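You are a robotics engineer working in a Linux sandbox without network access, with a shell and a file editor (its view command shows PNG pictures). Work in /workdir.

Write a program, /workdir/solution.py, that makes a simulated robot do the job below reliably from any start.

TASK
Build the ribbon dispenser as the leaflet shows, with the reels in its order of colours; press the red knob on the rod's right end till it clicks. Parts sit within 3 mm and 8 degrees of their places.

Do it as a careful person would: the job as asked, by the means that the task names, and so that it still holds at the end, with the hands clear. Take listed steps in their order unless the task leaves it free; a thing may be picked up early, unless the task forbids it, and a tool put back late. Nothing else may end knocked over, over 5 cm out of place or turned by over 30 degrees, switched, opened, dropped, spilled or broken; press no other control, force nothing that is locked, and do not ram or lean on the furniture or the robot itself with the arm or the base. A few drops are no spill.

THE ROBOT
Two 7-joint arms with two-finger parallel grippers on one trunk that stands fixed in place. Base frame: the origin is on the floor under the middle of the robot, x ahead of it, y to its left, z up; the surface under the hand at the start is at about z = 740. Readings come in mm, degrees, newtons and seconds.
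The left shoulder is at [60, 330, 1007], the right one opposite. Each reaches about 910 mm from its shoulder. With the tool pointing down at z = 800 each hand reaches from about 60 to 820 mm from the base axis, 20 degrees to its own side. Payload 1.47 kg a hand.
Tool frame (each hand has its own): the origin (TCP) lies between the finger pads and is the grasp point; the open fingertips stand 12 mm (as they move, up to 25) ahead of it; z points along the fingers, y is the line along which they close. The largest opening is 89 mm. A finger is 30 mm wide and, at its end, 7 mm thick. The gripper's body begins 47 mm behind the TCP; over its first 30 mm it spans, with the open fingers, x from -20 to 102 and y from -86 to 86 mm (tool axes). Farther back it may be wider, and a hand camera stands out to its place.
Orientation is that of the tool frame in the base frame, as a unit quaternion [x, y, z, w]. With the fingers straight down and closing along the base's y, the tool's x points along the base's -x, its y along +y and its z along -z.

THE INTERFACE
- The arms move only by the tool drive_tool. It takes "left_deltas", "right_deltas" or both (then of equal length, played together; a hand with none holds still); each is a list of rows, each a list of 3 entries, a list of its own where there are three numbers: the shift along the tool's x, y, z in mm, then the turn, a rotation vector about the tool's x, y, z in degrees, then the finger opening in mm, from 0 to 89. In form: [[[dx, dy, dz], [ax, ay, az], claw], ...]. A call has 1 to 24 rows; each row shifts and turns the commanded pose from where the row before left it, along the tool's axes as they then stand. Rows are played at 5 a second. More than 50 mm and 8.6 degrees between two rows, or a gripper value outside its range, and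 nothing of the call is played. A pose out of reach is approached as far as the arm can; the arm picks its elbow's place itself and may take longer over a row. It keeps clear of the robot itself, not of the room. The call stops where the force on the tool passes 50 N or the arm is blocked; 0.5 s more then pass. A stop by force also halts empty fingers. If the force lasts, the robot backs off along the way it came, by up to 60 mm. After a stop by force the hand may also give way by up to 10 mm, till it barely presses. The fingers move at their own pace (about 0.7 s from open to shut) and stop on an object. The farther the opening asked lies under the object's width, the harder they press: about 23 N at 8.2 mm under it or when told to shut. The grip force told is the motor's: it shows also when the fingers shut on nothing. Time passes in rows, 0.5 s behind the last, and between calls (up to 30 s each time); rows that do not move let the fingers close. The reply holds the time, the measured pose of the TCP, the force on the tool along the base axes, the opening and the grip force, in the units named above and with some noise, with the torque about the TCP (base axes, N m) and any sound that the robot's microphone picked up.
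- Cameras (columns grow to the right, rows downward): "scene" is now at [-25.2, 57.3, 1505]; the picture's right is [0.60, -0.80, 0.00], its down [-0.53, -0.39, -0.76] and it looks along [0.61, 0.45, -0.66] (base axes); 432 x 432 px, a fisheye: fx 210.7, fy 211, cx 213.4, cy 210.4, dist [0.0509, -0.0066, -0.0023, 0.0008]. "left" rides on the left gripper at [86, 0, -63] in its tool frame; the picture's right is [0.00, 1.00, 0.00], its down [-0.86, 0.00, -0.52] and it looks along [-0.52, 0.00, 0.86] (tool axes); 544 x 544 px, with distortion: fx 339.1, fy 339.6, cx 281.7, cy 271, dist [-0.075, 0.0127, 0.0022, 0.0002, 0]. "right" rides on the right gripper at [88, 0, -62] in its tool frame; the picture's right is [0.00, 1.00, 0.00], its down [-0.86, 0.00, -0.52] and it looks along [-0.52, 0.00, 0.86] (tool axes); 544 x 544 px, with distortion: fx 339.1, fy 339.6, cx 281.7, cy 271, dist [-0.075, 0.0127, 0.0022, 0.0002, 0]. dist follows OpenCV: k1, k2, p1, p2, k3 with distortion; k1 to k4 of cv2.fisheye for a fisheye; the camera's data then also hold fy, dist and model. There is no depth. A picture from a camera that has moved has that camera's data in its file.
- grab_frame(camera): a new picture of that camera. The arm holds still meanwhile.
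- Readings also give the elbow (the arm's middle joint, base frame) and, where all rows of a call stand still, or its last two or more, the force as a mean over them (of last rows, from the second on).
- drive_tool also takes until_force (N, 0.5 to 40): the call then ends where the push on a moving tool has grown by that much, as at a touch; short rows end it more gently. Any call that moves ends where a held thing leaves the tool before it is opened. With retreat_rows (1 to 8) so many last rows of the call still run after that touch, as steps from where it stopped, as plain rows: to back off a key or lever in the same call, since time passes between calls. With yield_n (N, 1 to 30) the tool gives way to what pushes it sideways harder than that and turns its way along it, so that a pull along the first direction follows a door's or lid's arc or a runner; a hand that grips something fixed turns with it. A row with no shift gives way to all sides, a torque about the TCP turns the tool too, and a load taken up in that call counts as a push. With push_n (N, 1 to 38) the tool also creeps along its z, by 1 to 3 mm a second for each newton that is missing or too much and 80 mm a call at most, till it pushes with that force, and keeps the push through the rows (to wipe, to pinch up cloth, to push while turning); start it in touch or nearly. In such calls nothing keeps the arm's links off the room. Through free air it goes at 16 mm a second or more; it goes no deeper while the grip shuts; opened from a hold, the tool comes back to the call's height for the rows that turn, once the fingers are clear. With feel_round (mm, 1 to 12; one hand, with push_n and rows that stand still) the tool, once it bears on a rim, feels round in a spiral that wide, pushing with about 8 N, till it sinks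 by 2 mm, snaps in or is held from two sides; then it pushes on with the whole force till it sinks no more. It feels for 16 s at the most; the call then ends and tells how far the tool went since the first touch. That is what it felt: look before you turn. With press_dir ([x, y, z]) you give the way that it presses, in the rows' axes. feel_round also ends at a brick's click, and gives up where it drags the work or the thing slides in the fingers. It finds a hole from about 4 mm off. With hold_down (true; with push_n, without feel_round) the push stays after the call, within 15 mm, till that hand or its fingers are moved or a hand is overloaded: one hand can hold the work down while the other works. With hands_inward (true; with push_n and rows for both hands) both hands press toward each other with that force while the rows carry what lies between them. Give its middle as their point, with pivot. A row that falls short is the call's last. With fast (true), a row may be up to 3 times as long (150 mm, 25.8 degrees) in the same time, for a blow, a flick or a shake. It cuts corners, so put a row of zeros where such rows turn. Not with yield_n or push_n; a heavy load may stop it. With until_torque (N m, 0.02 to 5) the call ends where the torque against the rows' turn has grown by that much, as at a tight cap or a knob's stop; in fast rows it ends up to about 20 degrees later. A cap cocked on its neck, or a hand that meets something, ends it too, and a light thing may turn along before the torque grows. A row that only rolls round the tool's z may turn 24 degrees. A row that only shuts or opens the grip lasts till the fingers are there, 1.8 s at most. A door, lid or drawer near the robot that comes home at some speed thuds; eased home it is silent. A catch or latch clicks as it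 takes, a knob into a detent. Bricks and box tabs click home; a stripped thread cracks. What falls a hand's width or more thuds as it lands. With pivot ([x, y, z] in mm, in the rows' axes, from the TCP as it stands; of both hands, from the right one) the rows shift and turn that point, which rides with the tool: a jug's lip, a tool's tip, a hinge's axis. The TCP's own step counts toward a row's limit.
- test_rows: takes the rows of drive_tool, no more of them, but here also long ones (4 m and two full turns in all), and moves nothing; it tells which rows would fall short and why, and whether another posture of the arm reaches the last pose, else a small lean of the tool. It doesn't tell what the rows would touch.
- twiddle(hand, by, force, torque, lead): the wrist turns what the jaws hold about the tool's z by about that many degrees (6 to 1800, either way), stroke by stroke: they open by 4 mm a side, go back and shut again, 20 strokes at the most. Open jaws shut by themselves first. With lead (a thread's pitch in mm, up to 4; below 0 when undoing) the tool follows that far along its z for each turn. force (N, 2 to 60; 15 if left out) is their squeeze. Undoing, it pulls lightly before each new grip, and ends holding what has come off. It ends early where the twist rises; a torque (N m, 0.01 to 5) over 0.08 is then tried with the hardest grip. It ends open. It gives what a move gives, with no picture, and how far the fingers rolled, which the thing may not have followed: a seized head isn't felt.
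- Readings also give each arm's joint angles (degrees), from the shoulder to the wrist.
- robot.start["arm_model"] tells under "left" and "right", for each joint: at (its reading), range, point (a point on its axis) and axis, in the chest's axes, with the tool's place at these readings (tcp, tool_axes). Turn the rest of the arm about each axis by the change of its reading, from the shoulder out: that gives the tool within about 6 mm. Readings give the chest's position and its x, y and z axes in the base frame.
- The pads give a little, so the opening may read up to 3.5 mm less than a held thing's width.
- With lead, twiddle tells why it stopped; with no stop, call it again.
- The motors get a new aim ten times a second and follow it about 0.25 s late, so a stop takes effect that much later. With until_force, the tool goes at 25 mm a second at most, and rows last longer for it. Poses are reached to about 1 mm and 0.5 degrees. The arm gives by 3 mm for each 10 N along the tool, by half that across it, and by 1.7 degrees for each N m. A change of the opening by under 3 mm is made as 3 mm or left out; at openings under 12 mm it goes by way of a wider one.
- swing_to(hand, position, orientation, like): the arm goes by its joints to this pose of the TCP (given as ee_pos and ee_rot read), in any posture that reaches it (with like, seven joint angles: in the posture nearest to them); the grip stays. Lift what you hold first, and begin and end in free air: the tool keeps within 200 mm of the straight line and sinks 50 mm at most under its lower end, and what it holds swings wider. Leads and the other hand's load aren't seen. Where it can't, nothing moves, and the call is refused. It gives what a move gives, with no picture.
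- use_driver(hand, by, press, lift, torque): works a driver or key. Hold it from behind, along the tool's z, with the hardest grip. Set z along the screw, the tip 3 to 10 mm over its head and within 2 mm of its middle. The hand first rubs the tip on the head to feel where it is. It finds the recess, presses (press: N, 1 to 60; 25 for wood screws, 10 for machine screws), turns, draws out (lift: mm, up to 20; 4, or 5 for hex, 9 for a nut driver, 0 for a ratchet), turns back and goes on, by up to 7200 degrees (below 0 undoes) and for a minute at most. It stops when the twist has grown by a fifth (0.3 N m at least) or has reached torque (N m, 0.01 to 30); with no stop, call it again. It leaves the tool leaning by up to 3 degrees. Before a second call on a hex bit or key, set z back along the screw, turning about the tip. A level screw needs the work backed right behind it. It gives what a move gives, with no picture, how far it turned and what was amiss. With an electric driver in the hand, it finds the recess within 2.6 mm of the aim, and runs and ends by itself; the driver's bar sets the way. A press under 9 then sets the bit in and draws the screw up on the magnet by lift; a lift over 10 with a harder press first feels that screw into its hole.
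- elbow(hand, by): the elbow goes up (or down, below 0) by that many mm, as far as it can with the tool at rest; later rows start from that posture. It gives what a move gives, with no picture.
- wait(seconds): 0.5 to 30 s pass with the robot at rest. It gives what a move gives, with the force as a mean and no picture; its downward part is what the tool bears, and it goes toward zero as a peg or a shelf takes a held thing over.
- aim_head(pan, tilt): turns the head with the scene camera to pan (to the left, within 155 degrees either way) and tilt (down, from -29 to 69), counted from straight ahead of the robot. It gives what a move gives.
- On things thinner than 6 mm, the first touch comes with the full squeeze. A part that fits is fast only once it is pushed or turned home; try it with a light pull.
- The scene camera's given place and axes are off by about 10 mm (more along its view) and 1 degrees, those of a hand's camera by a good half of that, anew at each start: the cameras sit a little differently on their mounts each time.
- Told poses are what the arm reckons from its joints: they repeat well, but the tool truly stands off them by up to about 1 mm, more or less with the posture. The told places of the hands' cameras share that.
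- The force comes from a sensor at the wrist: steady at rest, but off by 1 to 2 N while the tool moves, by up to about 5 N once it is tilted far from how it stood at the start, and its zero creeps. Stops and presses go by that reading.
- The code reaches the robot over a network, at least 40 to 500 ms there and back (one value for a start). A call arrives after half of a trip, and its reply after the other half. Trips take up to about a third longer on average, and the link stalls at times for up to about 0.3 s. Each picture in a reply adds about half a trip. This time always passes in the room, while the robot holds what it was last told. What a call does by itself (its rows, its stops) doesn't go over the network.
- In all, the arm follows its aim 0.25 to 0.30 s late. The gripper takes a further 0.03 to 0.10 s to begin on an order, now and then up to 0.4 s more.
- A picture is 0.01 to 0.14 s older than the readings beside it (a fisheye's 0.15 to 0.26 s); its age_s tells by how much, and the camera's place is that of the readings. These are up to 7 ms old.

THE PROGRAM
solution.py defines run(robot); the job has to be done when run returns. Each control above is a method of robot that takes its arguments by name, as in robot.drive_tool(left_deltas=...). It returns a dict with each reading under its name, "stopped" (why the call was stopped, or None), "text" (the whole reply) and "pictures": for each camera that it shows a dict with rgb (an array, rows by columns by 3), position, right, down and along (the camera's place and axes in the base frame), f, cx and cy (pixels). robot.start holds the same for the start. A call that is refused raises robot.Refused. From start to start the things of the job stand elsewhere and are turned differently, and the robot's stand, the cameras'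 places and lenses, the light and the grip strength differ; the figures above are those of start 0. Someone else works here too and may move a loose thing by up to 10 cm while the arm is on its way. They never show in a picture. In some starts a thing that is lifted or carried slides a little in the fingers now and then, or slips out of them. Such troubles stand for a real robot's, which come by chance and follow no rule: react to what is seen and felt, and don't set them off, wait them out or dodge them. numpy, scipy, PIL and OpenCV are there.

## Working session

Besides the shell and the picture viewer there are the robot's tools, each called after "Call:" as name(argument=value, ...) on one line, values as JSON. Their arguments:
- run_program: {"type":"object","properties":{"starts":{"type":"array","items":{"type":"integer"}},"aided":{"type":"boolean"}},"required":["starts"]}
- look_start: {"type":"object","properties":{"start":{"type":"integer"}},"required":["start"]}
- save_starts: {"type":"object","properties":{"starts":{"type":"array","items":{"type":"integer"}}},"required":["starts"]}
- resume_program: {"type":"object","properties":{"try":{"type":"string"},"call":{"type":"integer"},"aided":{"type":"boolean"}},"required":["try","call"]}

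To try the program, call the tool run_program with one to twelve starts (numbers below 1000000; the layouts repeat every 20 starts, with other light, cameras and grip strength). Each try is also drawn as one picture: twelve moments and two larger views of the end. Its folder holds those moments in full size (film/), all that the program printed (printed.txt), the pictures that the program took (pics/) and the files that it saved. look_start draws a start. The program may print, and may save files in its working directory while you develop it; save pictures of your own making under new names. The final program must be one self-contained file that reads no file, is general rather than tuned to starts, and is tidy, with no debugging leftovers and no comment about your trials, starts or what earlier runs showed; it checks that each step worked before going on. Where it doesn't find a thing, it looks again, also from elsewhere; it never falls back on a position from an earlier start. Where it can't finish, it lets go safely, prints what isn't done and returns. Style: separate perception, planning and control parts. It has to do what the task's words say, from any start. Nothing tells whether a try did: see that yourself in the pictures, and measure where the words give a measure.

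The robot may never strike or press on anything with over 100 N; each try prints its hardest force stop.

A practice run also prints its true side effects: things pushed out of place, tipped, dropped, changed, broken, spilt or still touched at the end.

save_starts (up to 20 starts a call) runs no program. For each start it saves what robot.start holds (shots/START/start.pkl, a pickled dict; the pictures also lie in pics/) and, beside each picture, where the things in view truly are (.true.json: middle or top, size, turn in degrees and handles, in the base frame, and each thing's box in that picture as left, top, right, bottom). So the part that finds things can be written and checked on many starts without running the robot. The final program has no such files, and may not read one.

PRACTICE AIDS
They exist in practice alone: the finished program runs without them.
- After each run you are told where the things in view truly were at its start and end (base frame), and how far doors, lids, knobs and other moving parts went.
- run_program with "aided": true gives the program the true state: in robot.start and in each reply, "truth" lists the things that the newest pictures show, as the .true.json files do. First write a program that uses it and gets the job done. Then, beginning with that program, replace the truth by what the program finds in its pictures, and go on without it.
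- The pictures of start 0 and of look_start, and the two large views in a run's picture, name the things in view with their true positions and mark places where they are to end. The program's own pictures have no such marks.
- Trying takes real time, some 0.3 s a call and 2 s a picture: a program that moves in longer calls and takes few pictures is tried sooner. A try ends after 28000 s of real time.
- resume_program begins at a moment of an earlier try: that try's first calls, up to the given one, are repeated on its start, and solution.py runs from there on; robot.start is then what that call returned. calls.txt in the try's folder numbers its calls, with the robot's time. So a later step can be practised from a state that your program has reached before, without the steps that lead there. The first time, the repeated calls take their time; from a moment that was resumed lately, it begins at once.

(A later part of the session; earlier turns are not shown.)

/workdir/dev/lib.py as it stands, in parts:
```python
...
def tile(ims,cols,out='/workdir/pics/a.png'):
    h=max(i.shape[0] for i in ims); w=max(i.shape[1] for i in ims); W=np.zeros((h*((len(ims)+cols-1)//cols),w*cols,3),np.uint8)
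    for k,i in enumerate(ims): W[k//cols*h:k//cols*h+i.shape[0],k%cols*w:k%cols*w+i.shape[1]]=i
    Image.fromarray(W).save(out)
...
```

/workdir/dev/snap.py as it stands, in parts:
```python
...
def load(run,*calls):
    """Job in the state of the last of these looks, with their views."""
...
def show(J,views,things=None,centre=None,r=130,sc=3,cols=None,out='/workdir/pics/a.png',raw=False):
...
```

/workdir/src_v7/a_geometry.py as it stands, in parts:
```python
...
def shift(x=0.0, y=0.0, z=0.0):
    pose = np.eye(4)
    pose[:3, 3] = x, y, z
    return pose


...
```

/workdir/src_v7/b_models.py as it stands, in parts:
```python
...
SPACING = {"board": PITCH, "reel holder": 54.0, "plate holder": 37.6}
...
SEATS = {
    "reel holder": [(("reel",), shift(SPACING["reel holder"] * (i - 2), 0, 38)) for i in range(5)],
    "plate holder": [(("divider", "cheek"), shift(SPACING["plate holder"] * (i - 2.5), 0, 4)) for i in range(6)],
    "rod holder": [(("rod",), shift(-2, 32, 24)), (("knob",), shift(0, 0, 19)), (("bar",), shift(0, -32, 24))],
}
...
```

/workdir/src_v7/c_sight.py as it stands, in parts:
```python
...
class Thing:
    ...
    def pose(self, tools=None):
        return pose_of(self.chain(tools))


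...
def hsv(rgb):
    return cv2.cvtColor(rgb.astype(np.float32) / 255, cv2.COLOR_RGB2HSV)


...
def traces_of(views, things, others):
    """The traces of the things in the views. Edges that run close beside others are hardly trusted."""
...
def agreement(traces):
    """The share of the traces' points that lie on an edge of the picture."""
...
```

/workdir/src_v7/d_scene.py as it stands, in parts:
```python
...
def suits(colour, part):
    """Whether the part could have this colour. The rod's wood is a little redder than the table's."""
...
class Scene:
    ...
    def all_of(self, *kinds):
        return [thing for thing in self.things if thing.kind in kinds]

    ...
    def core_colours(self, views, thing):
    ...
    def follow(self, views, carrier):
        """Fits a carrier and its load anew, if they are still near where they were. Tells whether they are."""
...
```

```bash
cd /workdir && cat src/g_job.py | sed -n 1,330p
```

```text
# ---------------------------------------------------------------------------
# The job
# ---------------------------------------------------------------------------

ATTEMPTS = 5
MISHAPS = 12
HOVER = 70.0                                    # how far back a hand stops to look before it grips
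TOOL_SLACK = (0.5, 0.5, 0.5, 0.12, 0.12, 0.12)     # how far a tool may stand off its reading
SURVEY = [("left", (520, 230), 440, 12, 17), ("right", (520, -120), 440, -3, 17),
          ("left", (680, 260), 440, 15, 30), ("right", (680, -60), 400, 0, 30),
          ("left", (600, 520), 440, 25, 25), ("right", (450, -260), 300, -70, 15),
          ("left", (450, 330), 330, 60, 15), ("right", (450, 20), 320, -25, 15),
          ("right", (450, -200), 330, -40, 15), ("left", (480, 100), 280, 35, 25)]
PLATES = (("cheek", 5), ("cheek", 0), ("divider", 1), ("divider", 2), ("divider", 3), ("divider", 4))
ON_BOARD = {"reel": (1.5, 0.7, 0.5, 0, 2, 2), "divider": (0.5, 0.5, 0.5, 0.7, 2, 1),
            "cheek": (0.5, 0.5, 0.5, 0.7, 2, 1), "rod": (3, 0.7, 0.7, 0, 0.4, 0.4),
            "knob": (3, 0.7, 0.7, 0, 2, 2), "bar": (2, 0.7, 0.7, 0, 0.4, 0.4)}
# From a part's place on the board: where it waits to be gauged, from how far to the side it is watched there, the
# height from which it is lowered, and the shifts by which it is tried till it goes in.
PLATE_APPROACH = ((0, 0, 46), 70, 12.5, ((0, 0), (0, -0.7), (0, 0.7), (0.6, 0), (-0.6, 0), (0, -1.4), (0, 1.4),
                                         (0.7, 0.7), (-0.7, -0.7), (0.7, -0.7), (-0.7, 0.7)))
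APPROACH = {"cheek": PLATE_APPROACH, "divider": PLATE_APPROACH,
            "reel": ((0, 0, 51), 0, 45, ((0, 0), (1.2, 0), (-1.2, 0), (2.4, 0), (-2.4, 0))),
            "bar": ((0, -22, 45), 50, 13, ((0, 0), (0, -0.7), (0, 0.7), (0, -1.4), (0, 1.4)))}
OFFSETS = ((0, 0), (0, 0), (1.2, 0), (-1.2, 0), (0, 1.2), (0, -1.2))    # by which the rod and the knob are tried
# What it costs if this hand places a kind of part, and what handing a part on costs.
HANDEDNESS = {"cheek": {"right": 0, "left": 15}, "divider": {"right": 0, "left": 15}, "reel": {"left": 0, "right": 15},
              "rod": {"left": 0}, "knob": {"right": 0}, "bar": {"left": 0, "right": 0}}
HANDING_ON = 28
BOARD_FRONT = Box([-92, -45, BOARD_TOP], [92, 0, BOARD_TOP]).lattice(15.0)
# Shut fingers behind the rod's head and behind the knob.
BACKSTOP = holds((-ROD_HALF - FINGER_HALF, 0, 0), (14,), 0, (0,))[0][1]
PUSHER = holds((KNOB_HALF + FINGER_HALF, 0, 0), (14,), 0, (180,))[0][1]


class Trouble(Exception):
    """Something that the robot can't put right."""


class Stuck(Trouble):
    """A hand finds no way to a pose."""

    def __init__(self, hand):
        super().__init__(f"the {hand} hand can't get to where it is needed")
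        self.hand = hand


class Lost(Exception):
    """A part is not where it ought to be, or can't be got there as it is held."""

    def __init__(self, part):
        super().__init__(f"the {part.kind} is astray")
        self.part = part


class Job:
    def __init__(self, robot):
        self.arms, self.scene = Arms(robot), Scene()
        self.planner = Planner(self.scene, self.arms)
        self.tools, self.latest, self.hold = {}, {}, {}
        self.order, self.site, self.clicked, self.drags = None, None, False, 0

    @property
    def board(self):
        return self.scene.the("board")

    # Moving and looking

    def travel(self, hand, goal, opening, anyhow=False):
        """Takes a hand to the goal if the way is clear and in reach, or else anyhow. Tells whether it got there."""
        poses, short = self.planner.route(hand, goal, opening)
        if not poses or not anyhow and (short > 0 or not self.arms.can_play(hand, poses)):
            return False
        self.arms.claw[hand] = opening
        amiss = self.arms.play(hand, poses + poses[-1:])
        if amiss:
            self.arms.glide(hand, [raised(self.arms.aim[hand], 30)])
        self.arms.raise_elbow(hand)
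        return not amiss

    def get_to(self, hand, goal, opening):
        """The same, but the other hand makes room if it has to."""
        if self.travel(hand, goal, opening):
            return True
        self.retire(OTHER[hand], goal)
        return self.travel(hand, goal, opening, anyhow=True)

    def move(self, hand, goal, opening=None):
        """The same, and if need be by way of its place of rest."""
        for attempt in range(3):
            if self.get_to(hand, goal, self.arms.claw[hand] if opening is None else opening):
                return
            if attempt < 2:
                self.retire(hand)
        raise Stuck(hand)

    def retire(self, hand, *others):
        """Takes a hand out of the way of the other, and of these poses that it is to go to."""
        arms, rest = self.arms, self.planner.rest(hand, [self.arms.aim[OTHER[hand]], *others])
        arms.play(hand, self.planner.route(hand, rest, arms.claw[hand])[0])
        arms.raise_elbow(hand)
        if arms.awry(hand):
            arms.glide(hand, [raised(arms.aim[hand], rest[2, 3] + 30 - arms.aim[hand][2, 3])])
            if arms.aim[hand][2, 3] > rest[2, 3] - 30:
                arms.swing(hand, raised(rest, 30))

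    def stand(self):
        """The chains of links that lead to the tools as they now stand."""
        for hand in HANDS:
            if hand not in self.tools or sum(apart(self.tools[hand][0].pose, self.arms.pose(hand))) > 0.4:
                self.tools[hand] = [Link(self.arms.pose(hand)), Link(np.eye(4), TOOL_SLACK)]
        return dict(self.tools)

    def look(self, *hands):
        openings = {hand: self.arms.width(hand) for hand in HANDS}
        for hand in hands:
            self.latest[hand] = View(self.arms.picture(hand), hand, self.scene.mounts[hand], self.scene.lenses[hand],
                                     self.stand(), openings)
        return [self.latest[hand] for hand in hands]

    def watch(self, hand, points, yaw, pitch, distance=260):
        """Looks at the points, toward about this yaw."""
        wishes = [(abs(a) / 15 + abs(b) / 10 + c / 30, distance + c, yaw + a, pitch + b)
                  for a in range(-45, 46, 15) for b in (-20, -10, 0, 8) for c in (0, 30, 60, 100)]
        for tool in itertools.islice(self.planner.vantages(hand, self.latest[hand], points, wishes), 15):
            if self.travel(hand, tool, OPEN):
                break
        return self.look(hand)

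    def watch_board(self, hand, points, yaw, pitch):
        """The same, with the points and the yaw given in the board's frame."""
        return self.watch(hand, carry(self.board.pose(), points), yaw + yaw_of(self.board.pose()), pitch)

    def look_round(self, spot):
        """Looks at a spot on the table from four sides."""
        spot = np.r_[spot[:2], self.scene.height]
        points, views = spot + Box([-60, -60, 0], [60, 60, 0]).lattice(30.0), []
        for hand in HANDS:
            self.retire(OTHER[hand])
            for side in (130, 55):
                views += self.watch(hand, points, bearing(hand, shift(*spot)) + SIDE[hand] * side, 28, 280)
        return views

    def look_over(self, aside=(0, 0), hands=HANDS):
        """Looks over the whole table."""
        views = []
        for hand, spot, *where in SURVEY:
            if hand in hands:
                self.get_to(hand, looking_at([*np.add(spot, aside), self.scene.height], *where), OPEN)
                views += self.look(hand)
        return views

    def survey(self):
        """Finds the cameras' places, the things, and the order of the colours; if need be from other places."""
        for aside in ((0, 0), (35, -45), (-30, 45)):
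            missing = self.scene.take_stock(self.look_over(aside))
            self.order = None if missing else self.scene.read_order()
            if self.order:
                return
        raise Trouble(f"the {missing} is not to be seen" if missing else "the leaflet can't be read")

    def search(self, carrier):
        """Looks over the table for the board or a holder that is no longer where it was."""
        spot, views = carrier.pose()[:3, 3], []
        free = [hand for hand in HANDS if not self.planner.held_by(hand)]
        hand = max(free, key=lambda hand: SIDE[hand] * spot[1])
        self.retire(OTHER[hand])
        for side in (0, 70, -70, None):
            if side is None:
                views += self.look_over(hands=free)
            else:
                toward = bearing(hand, shift(*spot)) + SIDE[hand] * 25
                self.get_to(hand, looking_at(spot + [0, side, 0], 380, toward, 18), OPEN)
                views += self.look(hand)
            if self.scene.find(views, carrier.kind):
                if self.scene.follow(self.scene.best_views(views, carrier, 3), carrier):
                    return
        raise Trouble(f"the {carrier.kind} is not to be seen")

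    def recover(self, part):
        """Finds a thing that has fallen or is not where it was thought to be. If it is still held, it is set down."""
        scene = self.scene
        if part.parent in HANDS:
            self.set_down(part.parent)
        spot = last_seen = carry(part.pose(), part.shape.middle)
        part.put(scene.table, shift(*spot[:2]) @ turn(z=yaw_of(part.pose())), ON_TABLE)
        if part is self.board:
            return self.search(part)
        for attempt in range(4):
            views = self.look_round(spot)
            self.check_carriers(views, spot)
            if scene.seek(views, part, spot, 60):
                return
            if attempt % 2 == 0:
                scene.seek(views + self.look_over((30 * attempt, 0)), part, last_seen, 220)
            spot = carry(part.pose(), part.shape.middle)
        raise Trouble(f"the {part.kind} is not to be seen")

    def check_carriers(self, views, spot):
        """Makes sure of where the board and the holders near a spot stand."""
        for carrier in self.scene.all_of("board", *SEATS):
            near = carrier.shape.hull.at(carrier.pose()).gap(np.r_[spot[:2], self.scene.height]) < 50
            if near and not self.scene.follow(self.scene.best_views(views, carrier, 2), carrier):
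                self.search(carrier)

    # Taking and putting

    def take(self, hand, part, choose):
        """Grips a thing and lifts it. choose gives the grip, the turn of the thing and the hold on it."""
        arms = self.arms
        for attempt in range(ATTEMPTS):
            grip, way, hold = choose()
            if grip is None:
                raise Trouble(f"the {part.kind} lies where it can't be gripped")
            tool = part.pose() @ way @ hold
            if self.reach(hand, part, way @ hold, grip.opening, wary=attempt % 2 == 0):
                start, unladen = arms.aim[hand], arms.force(hand)[2]
                if arms.grip(hand, grip.width):
                    seat = part.parent, part.link.pose, part.link.spread
                    part.put(hand, inverse(hold), grip.play)
                    self.hold[hand] = hold
                    if self.draw_out(hand, unladen - grip.weight):
                        if part is not self.board:
                            arms.glide(hand, [raised(arms.aim[hand], 16)], step=8)
                        self.planner.balked.clear()
                        return grip
                    arms.glide(hand, [start], step=3)
                    part.put(*seat)
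                arms.set_claw(hand, grip.opening)
                arms.glide(hand, [backed(arms.aim[hand], 50)])
            if attempt or part.parent is self.scene.table:
                self.planner.balked.append(tool)
        raise Lost(part)

    def reach(self, hand, part, hold, opening, wary):
        """Brings the open fingers to a hold on a thing, looking on the way whether it stays. Tells whether it got
        there. If it is not wary, it goes on also where the fingers keep it from seeing the thing."""
        arms, scene = self.arms, self.scene
        carrier = part if part is self.board else part.parent
        seated = carrier in scene.things
        tool = part.pose(self.stand()) @ hold
        try:
            self.move(hand, backed(tool, HOVER), OPEN)
        except Stuck:
            return False
        for back, leeway in ((self.planner.standoff(part, hold, opening), 12), (3, 5), (0, 3)):
            views, planned, first = self.look(*(HANDS if part.in_hand() else [hand])), tool, back > 3
            if seated and not scene.follow(views, carrier) and first:
                self.search(carrier)
                return False
            if part.in_hand() and first:
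                scene.swung(views, part)
            if scene.sees(views, part):
                if part.kind == "knob" and first:
                    scene.tell_bore(self.latest[hand], part)
                tool = part.pose(self.stand()) @ hold
            elif first and not part.in_hand():
                raise Lost(part)
            elif first or wary:
                break
            if np.dot(apart(tool, planned), (1, 0.4)) > leeway:
                break
            arms.claw[hand] = opening
            if back:
                blocked = arms.feel(hand, backed(tool, back), step=10)
            else:
                arms.trim(hand, tool, -3 * tool[:3, 2], within=0.5)
                blocked = arms.feel(hand, tool)
                if not blocked:
                    return True
            if blocked:
                break
        arms.glide(hand, [backed(planned, HOVER)])
        return False

    def hand_on(self, giver, opening, part, handovers):
        """Passes a part to the other hand, which takes it as it is needed for its place."""
        arms, taker, grip = self.arms, OTHER[giver], GRIPS[part.kind]
        for attempt, rank in enumerate((0, 0, 1, 2, 3, 4)):
            meetings = self.planner.meetings(giver, opening, part, handovers)
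            if len(meetings) <= rank:
                break
            tool, way, hold = meetings[rank]
            self.retire(taker)
            if not (self.get_to(giver, tool, 0)
                    and self.travel(taker, backed(tool @ part.link.pose @ way @ hold, HOVER), OPEN)
                    and self.reach(taker, part, way @ hold, grip.opening, wary=attempt < 2)):
                continue
            if arms.grip(taker, grip.width):
                part.put(taker, inverse(hold), grip.play)
                self.hold[taker] = hold
                arms.set_claw(giver, opening)
                arms.glide(giver, [backed(arms.aim[giver], 60)], step=12)
                return self.retire(giver)
            arms.set_claw(taker, grip.opening)
            arms.glide(taker, [backed(arms.aim[taker], HOVER)])
        raise Lost(part)

    def drag(self, part):
        """Draws a part that lies too near to something into the open."""
        arms, (hand, start, end) = self.arms, self.planner.drag(part)
        self.move(hand, raised(start, 20), 0)
        arms.feel(hand, raised(start, -20), force=2.5, step=4)
        move = shift(*(end - start)[:3, 3])
        arms.glide(hand, [arms.aim[hand], move @ arms.aim[hand]], step=4, push_n=4)
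        arms.glide(hand, [raised(arms.aim[hand], 40)], step=10)
        part.put(part.parent, blend(np.eye(4), move, 0.6) @ part.link.pose, LOOSE)
        self.drags += 1

    def draw_out(self, hand, least_force):
        """Lifts a gripped thing. Stops and says so if it is too heavy, because its holder comes along."""
        for rise in (8, 14):
            self.arms.wiggle(hand, rise * UP, 6)
            if self.arms.force(hand)[2] < least_force - 0.45:
                return False
        return True

    def let_go(self, hand, part, parent, pose, spread):
        self.arms.set_claw(hand, GRIPS[part.kind].release)
        part.put(parent, pose, spread)
        self.arms.glide(hand, [backed(self.arms.aim[hand], 50)], step=12)

    def set_down(self, hand):
        """Lays what a hand still holds on bare table, and lifts the hand from where the thing has left it."""
        arms, part = self.arms, self.planner.held_by(hand)
        if arms.holding.pop(hand, None):
            self.retire(OTHER[hand])
            self.get_to(hand, raised(self.planner.clear_spot(hand), 30), 0)
```

```bash
cd /workdir && cat src/g_job.py | sed -n 331,660p; cat dev/t13.py
```

```text
            arms.feel(hand, raised(arms.aim[hand], self.scene.height + 10 - arms.aim[hand][2, 3]), force=3, step=4)
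            arms.set_claw(hand, min(arms.width(hand) + 12, OPEN))
        part.put(self.scene.table, inverse(self.scene.table.pose()) @ part.pose(self.stand()), LOOSE)
        arms.glide(hand, [backed(arms.aim[hand], 50)], step=12)

    def gauge(self, hand, part, points, yaw):
        """Measures board and held part with both cameras, the free one looking from about this side. Returns what turns
        a wished pose of the part on the board into the tool's pose, or None if they were not both seen."""
        views = self.watch_board(OTHER[hand], points, yaw, 55) + self.look(hand)
        if not self.scene.follow(views, self.board):
            self.search(self.board)
            return None
        if not self.scene.gauge(views, part):
            return None
        self.scene.settle(views, [self.board, part] + self.scene.load(self.board), ((2, 2),))
        tools = views[0].tools
        tail = inverse(part.pose(tools)) @ tools[hand][0].pose
        return lambda pose: self.board.pose() @ pose @ tail

    def bring(self, hand, part, waiting, points, yaw):
        """Holds a part at a pose on the board and gauges it there, with these points of the board in view."""
        for aside in (0, 0, -25, 25, 0):
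            tool = self.board.pose() @ waiting @ inverse(part.link.pose)
            if apart(tool, self.arms.aim[hand])[0] > 15:
                self.move(hand, raised(tool, 18))
            self.arms.feel(hand, tool)
            tool_for = self.gauge(hand, part, points, yaw + aside)
            if tool_for and apart(tool_for(waiting), self.arms.aim[hand])[0] < 15:
                return tool_for
        raise Lost(part)

    def confirm(self, hand, part):
        """Makes sure that a part is seen where it was put."""
        views, place = self.look(hand), part.link.mean
        for yaw in (70, 110, None):
            if not self.scene.follow(views, self.board):
                self.search(self.board)
            elif self.scene.sees(views, part) and self.in_place(part, place):
                return
            if yaw:
                self.retire(OTHER[hand])
                views = self.watch_board(hand, carry(place, part.shape.core), yaw, 35)
        raise Lost(part)

    def in_place(self, part, place):
        """Whether a part is within 3 mm and 8 degrees of a place. Along the rod, the plates keep a reel near enough;
        and till the click, rod and knob may stand out a little."""
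        along = 5 if part.kind == "reel" else 14 if part.kind in ("rod", "knob") and not self.clicked else 3
        for way in GRIPS[part.kind].ways:
            miss = untwist(inverse(self.board.pose() @ place @ way) @ part.pose())
            if np.linalg.norm(miss[:3] / [along, 3, 3]) < 1 and np.linalg.norm(miss[3:]) < 8:
                return True
        return False

    def done(self, part, place):
        """Whether a part is on the board at this place. One that has fallen into it counts."""
        if part.parent is self.scene.table and self.in_place(part, place):
            part.put(self.board, inverse(self.board.pose()) @ part.pose(), ON_BOARD[part.kind])
        return part.parent is self.board and apart(part.link.pose, place)[0] < PITCH / 2

    def board_stays(self, hand, before):
        """Tells from a new picture whether the board still stands where it did."""
        return self.scene.follow(self.look(hand), self.board) and apart(before, self.board.pose())[0] < 3.5

    def set_board(self):
        """Turns the board's front to the robot, at a site that leaves room for both hands."""
        board, grip, planner = self.board, GRIPS["board"], self.planner
        if self.site is not None and sum(apart(self.site, board.pose())) < 20:
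            return
        site = self.site = planner.site()
        if sum(apart(site, board.pose())) < 1:
            return
        body, boxes = hand_skin(grip.opening), planner.fixtures([board])
        hand, hold = min(((hand, hold) for hand in HANDS for _, hold in grip.holds), key=lambda option: sum(
            planner.best_way(option[0], pose, grip.ways, option[1], body, boxes)[0] for pose in (board.pose(), site)))
        self.take(hand, board, lambda: (grip, np.eye(4), hold))
        self.move(hand, raised(site, 20) @ hold)
        self.arms.feel(hand, raised(site, -4) @ hold, force=4, step=4)
        self.let_go(hand, board, self.scene.table, inverse(self.scene.table.pose()) @ site, ON_TABLE)
        self.move(hand, backed(site @ hold, HOVER + 30), OPEN)
        if not self.scene.follow(self.look(hand), board):
            self.search(board)

    def fetch(self, part, place):
        """Gets a part into a hand, by way of the other if need be. Returns the hand, and the place as it suits that."""
        planner, hands = self.planner, HANDEDNESS[part.kind]
        for hand in filter(self.arms.awry, HANDS):
            self.retire(hand)
        if part.parent.kind in SEATS:
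            self.scene.reseat(part.parent)

        @functools.cache
        def handovers(taker):
            return planner.handovers(taker, part, place) if taker in hands and part.kind != "knob" else []

        def grasp(hand, direct, bound=HOPELESS):
            if direct:
                return planner.direct(hand, part, place, bound)
            return planner.rescue(hand, part, handovers(OTHER[hand]), bound)

        plans = sorted([(price, hand, True) for hand, price in hands.items()]
                       + [(HANDING_ON + hands.get(OTHER[hand], 40) / 5, hand, False) for hand in HANDS])
        least, (extra, hand, direct) = HOPELESS, plans[0]
        for price, *how in plans:
            if price < least:
                cost, grip, _, _ = grasp(*how, least - price)
                if grip:
                    least, extra, (hand, direct) = price + cost, price, how
        if least - extra > CRAMPED and part.parent is self.scene.table and self.drags < 3:
            self.drag(part)
            raise Lost(part)
        self.drags = 0
        grip = self.take(hand, part, lambda: grasp(hand, direct)[1:])
        if not direct:
            self.hand_on(hand, grip.release, part, handovers(OTHER[hand]))
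            hand = OTHER[hand]
        return hand, place @ planner.place_way(hand, part, place, self.hold[hand])[1]

    def lower_in(self, part, place):
        """Takes a part and lowers it into its place on the board."""
        waiting, side, gate, offsets = APPROACH[part.kind]
        hand, place = self.fetch(part, place)
        waiting = shift(*waiting) @ place
        points = np.vstack([carry(waiting, part.shape.core[:60]), carry(place, part.shape.core[:20])])
        for _ in range(ATTEMPTS):
            tool_for, before = self.bring(hand, part, waiting, points, 90 + side * SIDE[hand]), self.board.pose()
            tools = [tool_for(shift(x + self.leaning(part, place), y) @ place) for x, y in offsets]
            self.arms.feel(hand, tool_for(waiting))
            if self.peck(hand, tools, gate) and self.board_stays(OTHER[hand], before):
                self.let_go(hand, part, self.board, place, ON_BOARD[part.kind])
                return self.confirm(OTHER[hand], part)
            self.arms.glide(hand, [raised(self.arms.aim[hand], gate), raised(tool_for(waiting), 20)], step=8)
        raise Lost(part)

    def peck(self, hand, tools, gate):
        """Comes gently down to each of these poses in turn, from the gate's height. Tells whether one was reached."""
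        for tool in tools:
            self.arms.feel(hand, raised(tool, gate), raised(tool, -3), step=3.5)
            short = self.arms.pose(hand)[2, 3] - tool[2, 3]
            if short < 2 or short > gate:
                return short < 2
        return False

    def leaning(self, part, place):
        """How far along the board the tops of the plates on both sides of a reel's place lean."""
        tops = [carry(plate.link.pose, [0, 0, 50])[0] - place[0, 3] for plate in self.scene.load(self.board)
                if plate.kind in ("cheek", "divider") and abs(plate.link.pose[0, 3] - place[0, 3]) < PITCH]
        return np.clip(np.mean(tops), -1.2, 1.2) if part.kind == "reel" else 0.0

    # The steps of the leaflet

    def set_plates(self):
        """Sets the cheeks, then the dividers. While the board's middle is free, it can be put back if it was moved."""
        for kind, slot in PLATES:
            if not any(self.done(part, SLOTS[slot]) for part in self.scene.all_of(kind)):
                if len(self.scene.load(self.board)) < 3:
                    self.set_board()
                spare = [part for part in self.scene.all_of(kind) if part.parent is not self.board]
                self.lower_in(min(spare, key=lambda part: (part.parent is not self.scene.table, part.pose()[0, 3])),
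                              SLOTS[slot])

    def set_reels(self):
        for reel, bay in zip(self.order, BAYS):
            if not self.done(reel, bay):
                self.lower_in(reel, bay)

    def thread_rod(self):
        """Pushes the rod in from the left while the other hand watches that the board stays."""
        arms, rod = self.arms, self.scene.the("rod")
        if self.done(rod, ROD_PLACE):
            return
        self.inspect()
        place, shaft = self.fetch(rod, ROD_PLACE)[1], ROD_HALF - ROD_NECK
        waiting = shift(-shaft - 12) @ place
        points = carry(waiting, np.linspace(0, 100, 30)[:, None] * [1, 0, 0] + [0, 0, 5])
        for y, z in OFFSETS:
            tool_for, target = self.bring("left", rod, waiting, points, 90), shift(0, y, z) @ place
            tip, along = carry(rod.link.pose, [ROD_HALF, 0, 0]), self.board.pose()[:3, 0]
            arms.feel("left", tool_for(waiting))
            arms.trim("left", tool_for(shift(-shaft - 3) @ target), -3 * along, 0.5, tip)
            self.watch_board("right", BOARD_FRONT, 90, 50)
            if self.push_rod([tool_for(shift(-out) @ target) for out in (163, 132, 101, 70, 39, 8, 0)]):
                out = (tool_for(target) - arms.pose("left"))[:3, 3] @ along
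                self.let_go("left", rod, self.board, shift(-out) @ place, ON_BOARD["rod"])
                return self.confirm("right", rod)
            arms.glide("left", [tool_for(waiting)], step=8)
        raise Lost(rod)

    def push_rod(self, strokes):
        """Goes from pose to pose, each a plate farther. Tells whether the rod went in and not the board along."""
        self.scene.follow(self.look("right"), self.board)
        start = self.board.pose()
        for tool in strokes[:-1]:
            self.arms.feel("left", tool, step=6)
            if not self.board_stays("right", start) or apart(tool, self.arms.pose("left"))[0] > 3:
                return False
        for _ in range(3):
            self.arms.feel("left", strokes[-1], force=3, step=3)
            if apart(strokes[-1], self.arms.pose("left"))[0] < 2.5:
                break
        return True

    def set_knob(self):
        """Slides the knob over the rod's tip, while the other hand's shut fingers back the rod's head."""
        arms, rod, knob = self.arms, self.scene.the("rod"), self.scene.the("knob")
        if self.done(knob, KNOB_PLACE):
            return
        place = self.fetch(knob, KNOB_PLACE)[1]
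        waiting = shift(50, 0, 10) @ place
        points = carry(waiting, circle(-KNOB_HALF - 1, 8)[::4])
        for y, z in OFFSETS:
            tool_for = self.bring("right", knob, waiting, points, 30)
            tip = carry(rod.link.pose, [ROD_HALF, 0, 0])
            target = shift(0, y + tip[1] - place[1, 3], z + tip[2] - place[2, 3]) @ place
            arms.feel("right", tool_for(shift(24) @ target))
            self.close_in("left", ROD_PLACE @ BACKSTOP)
            arms.trim("right", tool_for(shift(18) @ target), 3 * self.board.pose()[:3, 0], 0.6)
            arms.feel("right", tool_for(shift(2.5) @ target), force=6, step=2)
            if apart(tool_for(target), arms.pose("right"))[0] < 6:
                arms.set_claw("right", GRIPS["knob"].release)
                knob.put(self.board, shift(2) @ place, ON_BOARD["knob"])
                arms.glide("right", [tool_for(shift(32) @ place)], step=10)
                return
            arms.glide("right", [tool_for(shift(30) @ target)], step=5)
            self.draw_back("left")
        raise Lost(knob)

    def close_in(self, hand, pose):
        """Brings the shut fingers from outside to a pose at the board's end."""
        tool, outside = (self.board.pose() @ shift(-SIDE[hand] * out) @ pose for out in (0, 12))
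        if sum(apart(outside, self.arms.aim[hand])) > 30:
            self.move(hand, raised(outside, 45), 0)
        self.arms.set_claw(hand, 0)
        self.arms.feel(hand, outside, tool, force=6, step=4)

    def draw_back(self, hand):
        outside = shift(*-SIDE[hand] * 10 * self.board.pose()[:3, 0]) @ self.arms.aim[hand]
        self.arms.glide(hand, [outside, raised(outside, 50)], step=12)

    def press_knob(self):
        """Presses the knob home between the shut fingers of both hands, till it clicks."""
        knob = self.scene.the("knob")
        for _ in range(3):
            if self.clicked:
                return
            snaps = self.arms.snaps
            self.close_in("left", ROD_PLACE @ BACKSTOP)
            self.close_in("right", shift(2) @ KNOB_PLACE @ PUSHER)
            self.arms.squeeze()
            self.clicked = self.arms.snaps > snaps
            for hand in HANDS:
                self.draw_back(hand)
            knob.put(self.board, KNOB_PLACE, ON_BOARD["knob"])
            self.watch_board("right", carry(KNOB_PLACE, knob.shape.core), 110, 35)
            self.confirm("right", knob)
        if not self.clicked:
            raise Trouble("the knob does not click")

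    def set_bar(self):
        if not self.done(self.scene.the("bar"), BAR_PLACE):
            self.lower_in(self.scene.the("bar"), BAR_PLACE)

    def inspect(self):
        """Looks at the dispenser from both sides, and makes sure that each part is in its place."""
        scene, views, parts = self.scene, [], self.scene.load(self.board)
        for hand in HANDS:
            self.retire(OTHER[hand])
            views += self.watch_board(hand, BOARD_FRONT + 30 * UP, 90 + SIDE[hand] * 35, 40)
        if not scene.follow(views, self.board):
            self.search(self.board)
        for part in parts:
            place = min(ALL_PLACES[part.kind], key=lambda place: apart(place, part.link.pose)[0])
            if not self.in_place(part, place) or part.colour and not scene.has_its_colour(views, part):
                if self.clicked and part.kind != "bar":
                    raise Trouble(f"a {part.kind} is not in its place")
                raise Lost(part)

    # The whole

    def build(self):
        """Goes through the steps. After a mishap the lost thing is sought, and what is left is taken up again."""
        self.survey()
        lost = None
        for _ in range(MISHAPS):
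            try:
                if lost:
                    self.recover(lost)
                for step in (self.set_plates, self.set_reels, self.thread_rod, self.set_knob, self.press_knob,
                             self.set_bar, self.inspect):
                    step()
                return
            except (Slipped, Stuck) as mishap:
                lost, reason = self.planner.held_by(mishap.hand) or self.planner.held_by(OTHER[mishap.hand]), mishap
            except Lost as mishap:
                lost, reason = mishap.part, mishap
        raise Trouble(f"too much has gone wrong, and now {reason}")

    def leave(self):
        """Sets down what the hands still hold, and takes them out of the way."""
        for step, hands in ((self.set_down, filter(self.planner.held_by, HANDS)), (self.retire, HANDS)):
            for hand in hands:
                with contextlib.suppress(Slipped, self.arms.robot.Refused):
                    step(hand)

    def undone(self):
        """Words for what is not yet on the board."""
        if not self.order:
            return ["everything"]
        wanted = {kind: len(places) for kind, places in ALL_PLACES.items()}
        for part in self.scene.load(self.board):
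            wanted[part.kind] -= 1
        words = [f"{count} x {kind}" for kind, count in wanted.items() if count]
        return words if self.clicked else words + ["the knob's click"]


def run(robot):
    job = Job(robot)
    try:
        job.build()
    except Exception as trouble:
        print(f"Stopped: {trouble}. Not done: {', '.join(job.undone()) or 'nothing else'}.")
    job.leave()
exec(open('/workdir/dev/snap.py').read())
def first(J,run):
    d,D=snaps(run); ns=[v['n'] for s in D['snaps'][:10] for v in s['views']]
    out=[]
    for s in D['snaps'][:10]:
        for v in s['views']:
            rgb=np.array(Image.open(picfile(d,D,v['n'])).convert('RGB'))
            tools={h:[Link(c[0]),Link(np.eye(4),TOOL_SLACK)] for h,c in v['tools'].items()}
            w=View(dict(v['pic'],rgb=rgb),v['hand'],J.scene.mounts[v['hand']],J.scene.lenses[v['hand']],tools,v['openings']); w.n=v['n']; out.append(w)
    J.scene.first_views=out
def tryseek(run,calls,kind):
    J,views=load(run,*calls); first(J,run); S=J.scene
    part=[t for t in S.things if t.parent is S.table and t.kind==kind]
    if not part: print(run,'no part',[t.kind for t in S.things if t.parent is S.table]); return
    part=part[0]; spot=carry(part.pose(),part.shape.middle); t0=time.time()
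    out=S.seek(views,part,spot,60); m=carry(part.pose(),part.shape.middle)
    print(run,calls,kind,out,m.round(1),'x',part.pose()[:3,0].round(2),'z',part.pose()[:3,2].round(2),'spot',spot.round(),'t%.0f'%(time.time()-t0),'truth',[(np.round(t['centre']),t.get('turn')) for t in J.truth or [] if kind in t['name'].split()[-1] and np.linalg.norm(np.array(t['centre'])-spot)<120],flush=True)
    return J,views,part
if __name__=='__main__' and sys.argv[0].endswith('t13.py'):
  cases=[('020_start42',(782,786,791,794),'knob'),('020_start47',(670,673,677,680),'knob'),('020_start49',(939,942,947,950),'knob'),('020_start51',(715,718,724,727),'knob'),('020_start45',(319,322,327,330),'divider')]
  for c in cases[int(sys.argv[1])::2]: tryseek(*c)
```

```bash
cd /workdir && grep -nE "DROP|SLIP|seek|SWING|== (hand_on|search|drag|recover)|STOP [^ds]|sees.*False|gauge.*False|follow.*False" runs/028_start90/log.txt | head -30; cat runs/028_start90/printed.txt | tail -5
```

```text
228:[224 429] sees [224] reel False [-0.01  0.04  0.18 -0.   -0.16 -0.  ] agree 0.90
233:[228 436] sees [228] reel False [ 0.22  0.05  0.22 -0.   -0.18  0.04] agree 0.90
234:[228 436] == recover reel real 1161 cpu 70
268:[266 454] seek [232, 235, 252, 266] reel red False [661.1 357.  778.3] x [ 1.    0.05 -0.  ] z [0. 0. 1.] agree 0.84 truth [661. 357. 778.]
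279:[297 520] seek [232, 235, 252, 266, 269, 273, 276, 279, 282, 285, 288, 291, 294, 297] reel red False [661.  357.1 778.1] x [-1.   -0.05  0.  ] z [0. 0. 1.] agree 0.83 truth [661. 357. 778.]
313:[336 555] seek [302, 305, 322, 336] reel red False [661.4 356.8 778.5] x [-1.   -0.05  0.  ] z [0. 0. 1.] agree 0.83 truth [661. 357. 778.]
347:[374 591] seek [340, 343, 360, 374] reel red False [661.2 356.7 778.5] x [ 1.    0.05 -0.  ] z [0. 0. 1.] agree 0.81 truth [661. 357. 778.]
358:[404 651] seek [340, 343, 360, 374, 377, 380, 383, 386, 389, 392, 395, 398, 401, 404] reel red False [661. 357. 778.] x [ 1.    0.05 -0.  ] z [0. 0. 1.] agree 0.82 truth [661. 357. 778.]
392:[442 684] seek [408, 411, 428, 442] reel red False [661.3 356.9 778.4] x [-1.   -0.05  0.  ] z [0. 0. 1.] agree 0.85 truth [661. 357. 778.]
Stopped: the reel is not to be seen. Not done: 5 x reel, 1 x rod, 1 x knob, 1 x bar, the knob's click.
[444 710] end real 1995 cpu 152
```

```bash
cd /workdir && cat > dev/t20.py <<'EOF'
exec(open('/workdir/dev/snap.py').read())
for calls in ((224,),(228,),(232,235,252,266)):
    J,views=load('028_start90',*calls); S=J.scene
    for t in S.all_of('reel'):
        for v in views:
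            c=S.core_colours([v],t)
            if len(c)>5:
                h=(c[:,0]+180)%360-180
                print(v.n,t.colour,len(c),'hue',np.percentile(h,[10,50,90]).round(),'sat',np.percentile(c[:,1],[10,50,90]).round(2),'val',np.percentile(c[:,2],[10,50,90]).round(2),'suits %.2f'%suits(c,t).mean())
    for v in views:
        rgb=v.rgb
        hue, saturation, brightness = np.moveaxis(hsv(rgb[::4, ::4]), -1, 0)
        wood = rgb[::4, ::4][(hue > 20) & (hue < 52) & (saturation > 0.22) & (saturation < 0.7) & (brightness > 0.3)]
        print(v.n,v.hand,len(wood),np.median(wood,axis=0))
J,views=load('028_start90',224,228,232,235)
tile([x[::-1,::-1] for v in views[:2] for x in (v.rgb,v.balanced)]+[x[::-1,::-1] for v in views[2:] for x in (v.rgb,v.balanced)],4,'/workdir/pics/a.png')
EOF
OMP_NUM_THREADS=1 python3 dev/t20.py
```

```text
224 orange 98 hue [14. 16. 25.] sat [0.16 0.33 0.89] val [0.32 0.4  0.44] suits 0.33
224 blue 146 hue [-134. -127.   44.] sat [0.12 0.28 0.77] val [0.17 0.28 0.4 ] suits 0.45
224 green 225 hue [ 23.  89. 118.] sat [0.25 0.35 0.62] val [0.15 0.24 0.49] suits 0.46
224 red 300 hue [-1.  6. 35.] sat [0.25 0.68 0.85] val [0.23 0.36 0.51] suits 0.54
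224 yellow 300 hue [33. 46. 47.] sat [0.23 0.89 1.  ] val [0.5  0.67 0.85] suits 0.72
224 left 9322 [153. 136. 107.]
228 orange 139 hue [-134.  -60.   43.] sat [0.09 0.24 0.77] val [0.2  0.35 0.44] suits 0.00
228 blue 182 hue [ 23.  82. 120.] sat [0.24 0.34 0.63] val [0.15 0.29 0.49] suits 0.00
228 green 272 hue [ 1.  7. 36.] sat [0.26 0.67 0.85] val [0.24 0.37 0.64] suits 0.00
228 red 300 hue [32. 42. 47.] sat [0.24 0.84 0.95] val [0.5  0.57 0.84] suits 0.00
228 yellow 300 hue [31. 32. 33.] sat [0.39 0.42 0.44] val [0.51 0.61 0.65] suits 0.00
228 left 10089 [153. 135. 105.]
232 orange 61 hue [-133.   37.   46.] sat [0.06 0.19 0.72] val [0.2  0.29 0.49] suits 0.00
235 orange 295 hue [-133. -130.   42.] sat [0.11 0.55 0.87] val [0.18 0.36 0.64] suits 0.00
232 blue 295 hue [ 24.  67. 120.] sat [0.21 0.33 0.62] val [0.15 0.28 0.49] suits 0.00
235 blue 300 hue [ 41. 128. 130.] sat [0.2  0.69 0.78] val [0.23 0.37 0.51] suits 0.00
232 green 300 hue [-1.  9. 35.] sat [0.3  0.64 0.85] val [0.26 0.4  0.66] suits 0.00
235 green 300 hue [-2. -2. -1.] sat [0.81 0.89 0.92] val [0.4  0.53 0.68] suits 0.00
232 red 107 hue [32. 38. 42.] sat [0.26 0.45 0.89] val [0.19 0.5  0.55] suits 0.00
235 red 107 hue [30. 40. 46.] sat [0.15 0.59 0.99] val [0.32 0.53 0.6 ] suits 0.00
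232 yellow 300 hue [32. 32. 33.] sat [0.38 0.39 0.42] val [0.62 0.67 0.71] suits 0.00
235 yellow 300 hue [32. 33. 34.] sat [0.43 0.46 0.49] val [0.53 0.61 0.65] suits 0.00
232 left 7748 [164. 145. 115.]
235 left 8888 [156. 137. 106.]
252 right 10450 [164. 134. 104.]
266 right 10143 [179. 146. 114.]
```

```bash
cd /workdir && sed -n 220,268p runs/028_start90/log.txt | cut -c1-220 | grep -vE "drive|test_rows" | head -30; cat > dev/t20.py <<'EOF'
exec(open('/workdir/dev/snap.py').read())
J,views=load('028_start90',224); S=J.scene
h=[t for t in S.things if t.kind in SEATS and any(p.kind=='reel' for p in S.load(t))][0]
print(h.kind,h.pose()[:3,3].round(1))
fitted=h.link.pose
for count in range(-3,4):
    h.link.pose=fitted@shift(count*SPACING[h.kind])
    tr=traces_of(views,[h]+S.load(h),S.things)
    print(count,'%.2f'%agreement(tr),round(sum(t.trust.sum() for t in tr)),[('%s %.2f %d'%(t.thing.colour,agreement([t]),t.trust.sum())) for t in tr])
h.link.pose=fitted
print(S.follow(views,h),h.pose()[:3,3].round(1))
fitted=h.link.pose
for count in range(-3,4):
    h.link.pose=fitted@shift(count*SPACING[h.kind])
    tr=traces_of(views,[h]+S.load(h),S.things)
    print(count,'%.2f'%agreement(tr),round(sum(t.trust.sum() for t in tr)),round(agreement(tr)**2*sum(t.trust.sum() for t in tr)),[('%s %.2f %d'%(t.thing.colour,agreement([t]),t.trust.sum())) for t in tr])
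h.link.pose=fitted
show(J,views,[h]+S.load(h),sc=2,raw=True)
print([(t['name'],np.round(t['centre'])) for t in J.truth])
EOF
OMP_NUM_THREADS=1 python3 dev/t20.py
```

```text
[219 415] == fetch reel real 1112 cpu 60
[219 415] grasp left reel direct cost 4.9 tilt 0 w 56 70 hold [-0.  0.  5.  0.  0.  0.]
[219 415] grasp left reel direct cost 4.9 tilt 0 w 56 70 hold [-0.  0.  5.  0.  0.  0.]
[221 426]   l 20  p [605.8 355.2 852.3] e [-0.7  0.8 -0.2 -0.1 -0.2  0.1] F [ 0.26 -0.44 -0.13] w 88.4 
[222 426] follow [222] reel holder True [554.2 351.8 740. ] yaw 2.9 moved [ 1.59  0.13 -0.05] agree 0.78 slack [-0.    0.    0.    0.01 -0.01 -0.  ]
[222 426] sees [222] reel True [-0.01  0.03  0.11 -0.   -0.06  0.  ] agree 0.89
[223 429]   l 4 {'until_force': 4.0} p [607.8 354.3 830.4] e [-0.2 -0.3 -0.1 -0.   0.2 -0.3] F [ 0.4 -0.3  0.1] w 69.6 
[224 429] follow [224] reel holder True [608.  354.6 740. ] yaw 2.9 moved [-0.03  0.04 -0.02] agree 0.74 slack [-0.    0.    0.24  0.   -0.03  0.  ]
[224 429] sees [224] reel False [-0.01  0.04  0.18 -0.   -0.16 -0.  ] agree 0.90
[225 432]   l 2  p [608.1 354.6 853. ] e [ 0.1  0.   0.4 -0.   0.1  0.2] F [ 0.2 -0.5  0.1] w 69.6 
[225 432] grasp left reel direct cost 4.9 tilt 0 w 56 70 hold [-0.  0.  5.  0.  0.  0.]
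[227 436]   l 4  p [661.9 357.7 852. ] e [ 0.1  0.3 -0.7 -0.  -0.   0.2] F [ 0.82 -0.51  0.33] w 88.4 
[228 436] follow [228] reel holder True [607.9 354.7 740. ] yaw 3.0 moved [-0.13  0.07  0.04] agree 0.67 slack [-0.    0.    0.06  0.   -0.02  0.  ]
[228 436] sees [228] reel False [ 0.22  0.05  0.22 -0.   -0.18  0.04] agree 0.90
[228 436] == recover reel real 1161 cpu 70
[229 442]   r 15  p [ 368.9 -420.1  980. ] e [-1.1 -0.1  0.   0.2 -0.2  0.1] F [-0.2  0.2 -1.1] w 18.0 
[231 446]   l 9  p [695.3 322.2 919.8] e [ 0.4  0.4  0.   0.2 -0.3 -0.5] F [ 0.06 -0.93  0.27] w 88.4 
[234 450]   l 12  p [635.9 316.3 919.7] e [-0.2 -0.3 -0.1  0.2  0.   0.1] F [ 0.05 -0.67  0.03] w 88.4 
[236 454]   l 9  p [369.8 420.2 980.5] e [-0.2  0.2  0.5  0.   0.2  0.2] F [ 0.3 -1.   0.4] w 88.4 
[237 454] cannot right [653. 345. 926.] right hand would fall short: row 19, 20, 21 (row 19: the arm is stretched; short by 41.0 mm and 4.0 degrees; no clear posture reaches the last pose fr
[238 454] cannot right [658. 347. 955.] right hand would fall short: row 18, 19, 20, 21 (row 18: the arm is stretched; short by 22.0 mm and 2.0 degrees; no clear posture reaches the last pos
[239 454] cannot right [658. 351. 985.] right hand would fall short: row 18, 19, 20, 21 (row 18: the arm is stretched; short by 27.0 mm and 3.0 degrees; no clear posture reaches the last pos
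[240 454] cannot right [665. 342. 926.] right hand would fall short: row 17, 18, 19, 20, 21 (row 17: the arm is stretched; short by 15.0 mm and 2.0 degrees; no clear posture reaches the last
[241 454] cannot right [ 661.  356. 1025.] right hand would fall short: row 17, 18, 19, 20, 21 (row 17: the arm is stretched; short by 14.0 mm and 2.0 degrees; no clear posture reaches the last
[242 454] cannot right [663. 350. 985.] right hand would fall short: row 17, 18, 19, 20, 21 (row 17: the arm is stretched; short by 36.0 mm and 5.0 degrees; no clear posture reaches the last
[243 454] cannot right [667. 347. 955.] right hand would fall short: row 16, 17, 18, 19, 20, 21 (row 16: the arm is stretched; short by 13.0 mm and 2.0 degrees; no clear posture reaches the 
[244 454] cannot right [668. 373. 925.] right hand would fall short: row 17, 18, 19, 20, 21, 22 (row 17: the arm is stretched; short by 11.0 mm and 1.0 degrees; no clear posture reaches the 
[245 454] cannot right [677. 378. 954.] right hand would fall short: row 17, 18, 19, 20, 21, 22 (row 17: the arm is stretched; short by 24.0 mm and 2.0 degrees; no clear posture reaches the 
[246 454] cannot right [ 663.  356. 1025.] right hand would fall short: row 16, 17, 18, 19, 20, 21 (row 16: the arm is stretched; short by 36.0 mm and 6.0 degrees; no clear posture reaches the 
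[247 454] cannot right [655. 373. 925.] right hand would fall short: row 17, 18, 19, 20, 21, 22 (row 17: the arm is stretched; short by 34.0 mm and 5.0 degrees; no clear posture reaches the 
reel holder [554.2 351.8 740. ]
-3 0.38 423 ['None 0.09 90', 'green 0.15 3', 'red 0.68 54', 'yellow 0.39 276']
-2 0.55 573 ['None 0.05 83', 'blue 0.14 4', 'green 0.71 53', 'red 0.81 148', 'yellow 0.47 283']
-1 0.69 779 ['None 0.30 75', 'orange 0.14 4', 'blue 0.70 53', 'green 0.78 149', 'red 0.74 195', 'yellow 0.63 301']
0 0.66 1021 ['None 0.61 36', 'orange 0.69 57', 'blue 0.80 146', 'green 0.73 203', 'red 0.73 302', 'yellow 0.34 275']
1 0.66 1105 ['None 0.35 57', 'orange 0.79 151', 'blue 0.73 200', 'green 0.77 302', 'red 0.72 260', 'yellow 0.00 134']
2 0.57 963 ['None 0.35 54', 'orange 0.58 205', 'blue 0.59 302', 'green 0.82 260', 'red 0.00 140']
3 0.51 763 ['None 0.36 56', 'orange 0.65 302', 'blue 0.63 261', 'green 0.00 142']
True [608.  354.6 740. ]
-3 0.50 569 142 ['None 0.06 83', 'blue 0.15 3', 'green 0.67 53', 'red 0.75 147', 'yellow 0.41 281']
-2 0.71 777 395 ['None 0.29 75', 'orange 0.15 3', 'blue 0.69 53', 'green 0.83 147', 'red 0.81 196', 'yellow 0.62 301']
-1 0.72 1020 536 ['None 0.61 35', 'orange 0.70 55', 'blue 0.74 146', 'green 0.82 196', 'red 0.86 302', 'yellow 0.41 284']
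0 0.74 1099 601 ['None 0.34 57', 'orange 0.82 150', 'blue 0.72 200', 'green 0.87 302', 'red 0.91 260', 'yellow 0.00 129']
1 0.62 961 372 ['None 0.34 54', 'orange 0.77 205', 'blue 0.55 302', 'green 0.90 258', 'red 0.00 140']
2 0.40 762 122 ['None 0.33 55', 'orange 0.68 302', 'blue 0.27 261', 'green 0.00 142']
3 0.36 434 55 ['None 0.15 38', 'orange 0.56 258', 'blue 0.00 138']
[('dispenser board', array([590., 102., 750.])), ('end cheek', array([618.,  29., 771.])), ('reel divider', array([581., 149., 771.])), ('reel divider', array([594., 120., 771.])), ('reel divider', array([606.,  92., 771.])), ('reel divider', array([619.,  64., 771.])), ('end cheek', array([555., 171., 771.])), ('ribbon reel', array([607., 354., 778.])), ('ribbon reel', array([445., 345., 778.])), ('ribbon reel', array([661., 357., 778.])), ('ribbon reel', array([553., 351., 778.])), ('ribbon reel', array([499., 348., 778.])), ('reel rod', array([481., 157., 764.])), ('guide bar', array([417., 154., 764.])), ('rod knob', array([449., 154., 759.])), ('reel holder', array([553., 351., 747.]))]
```

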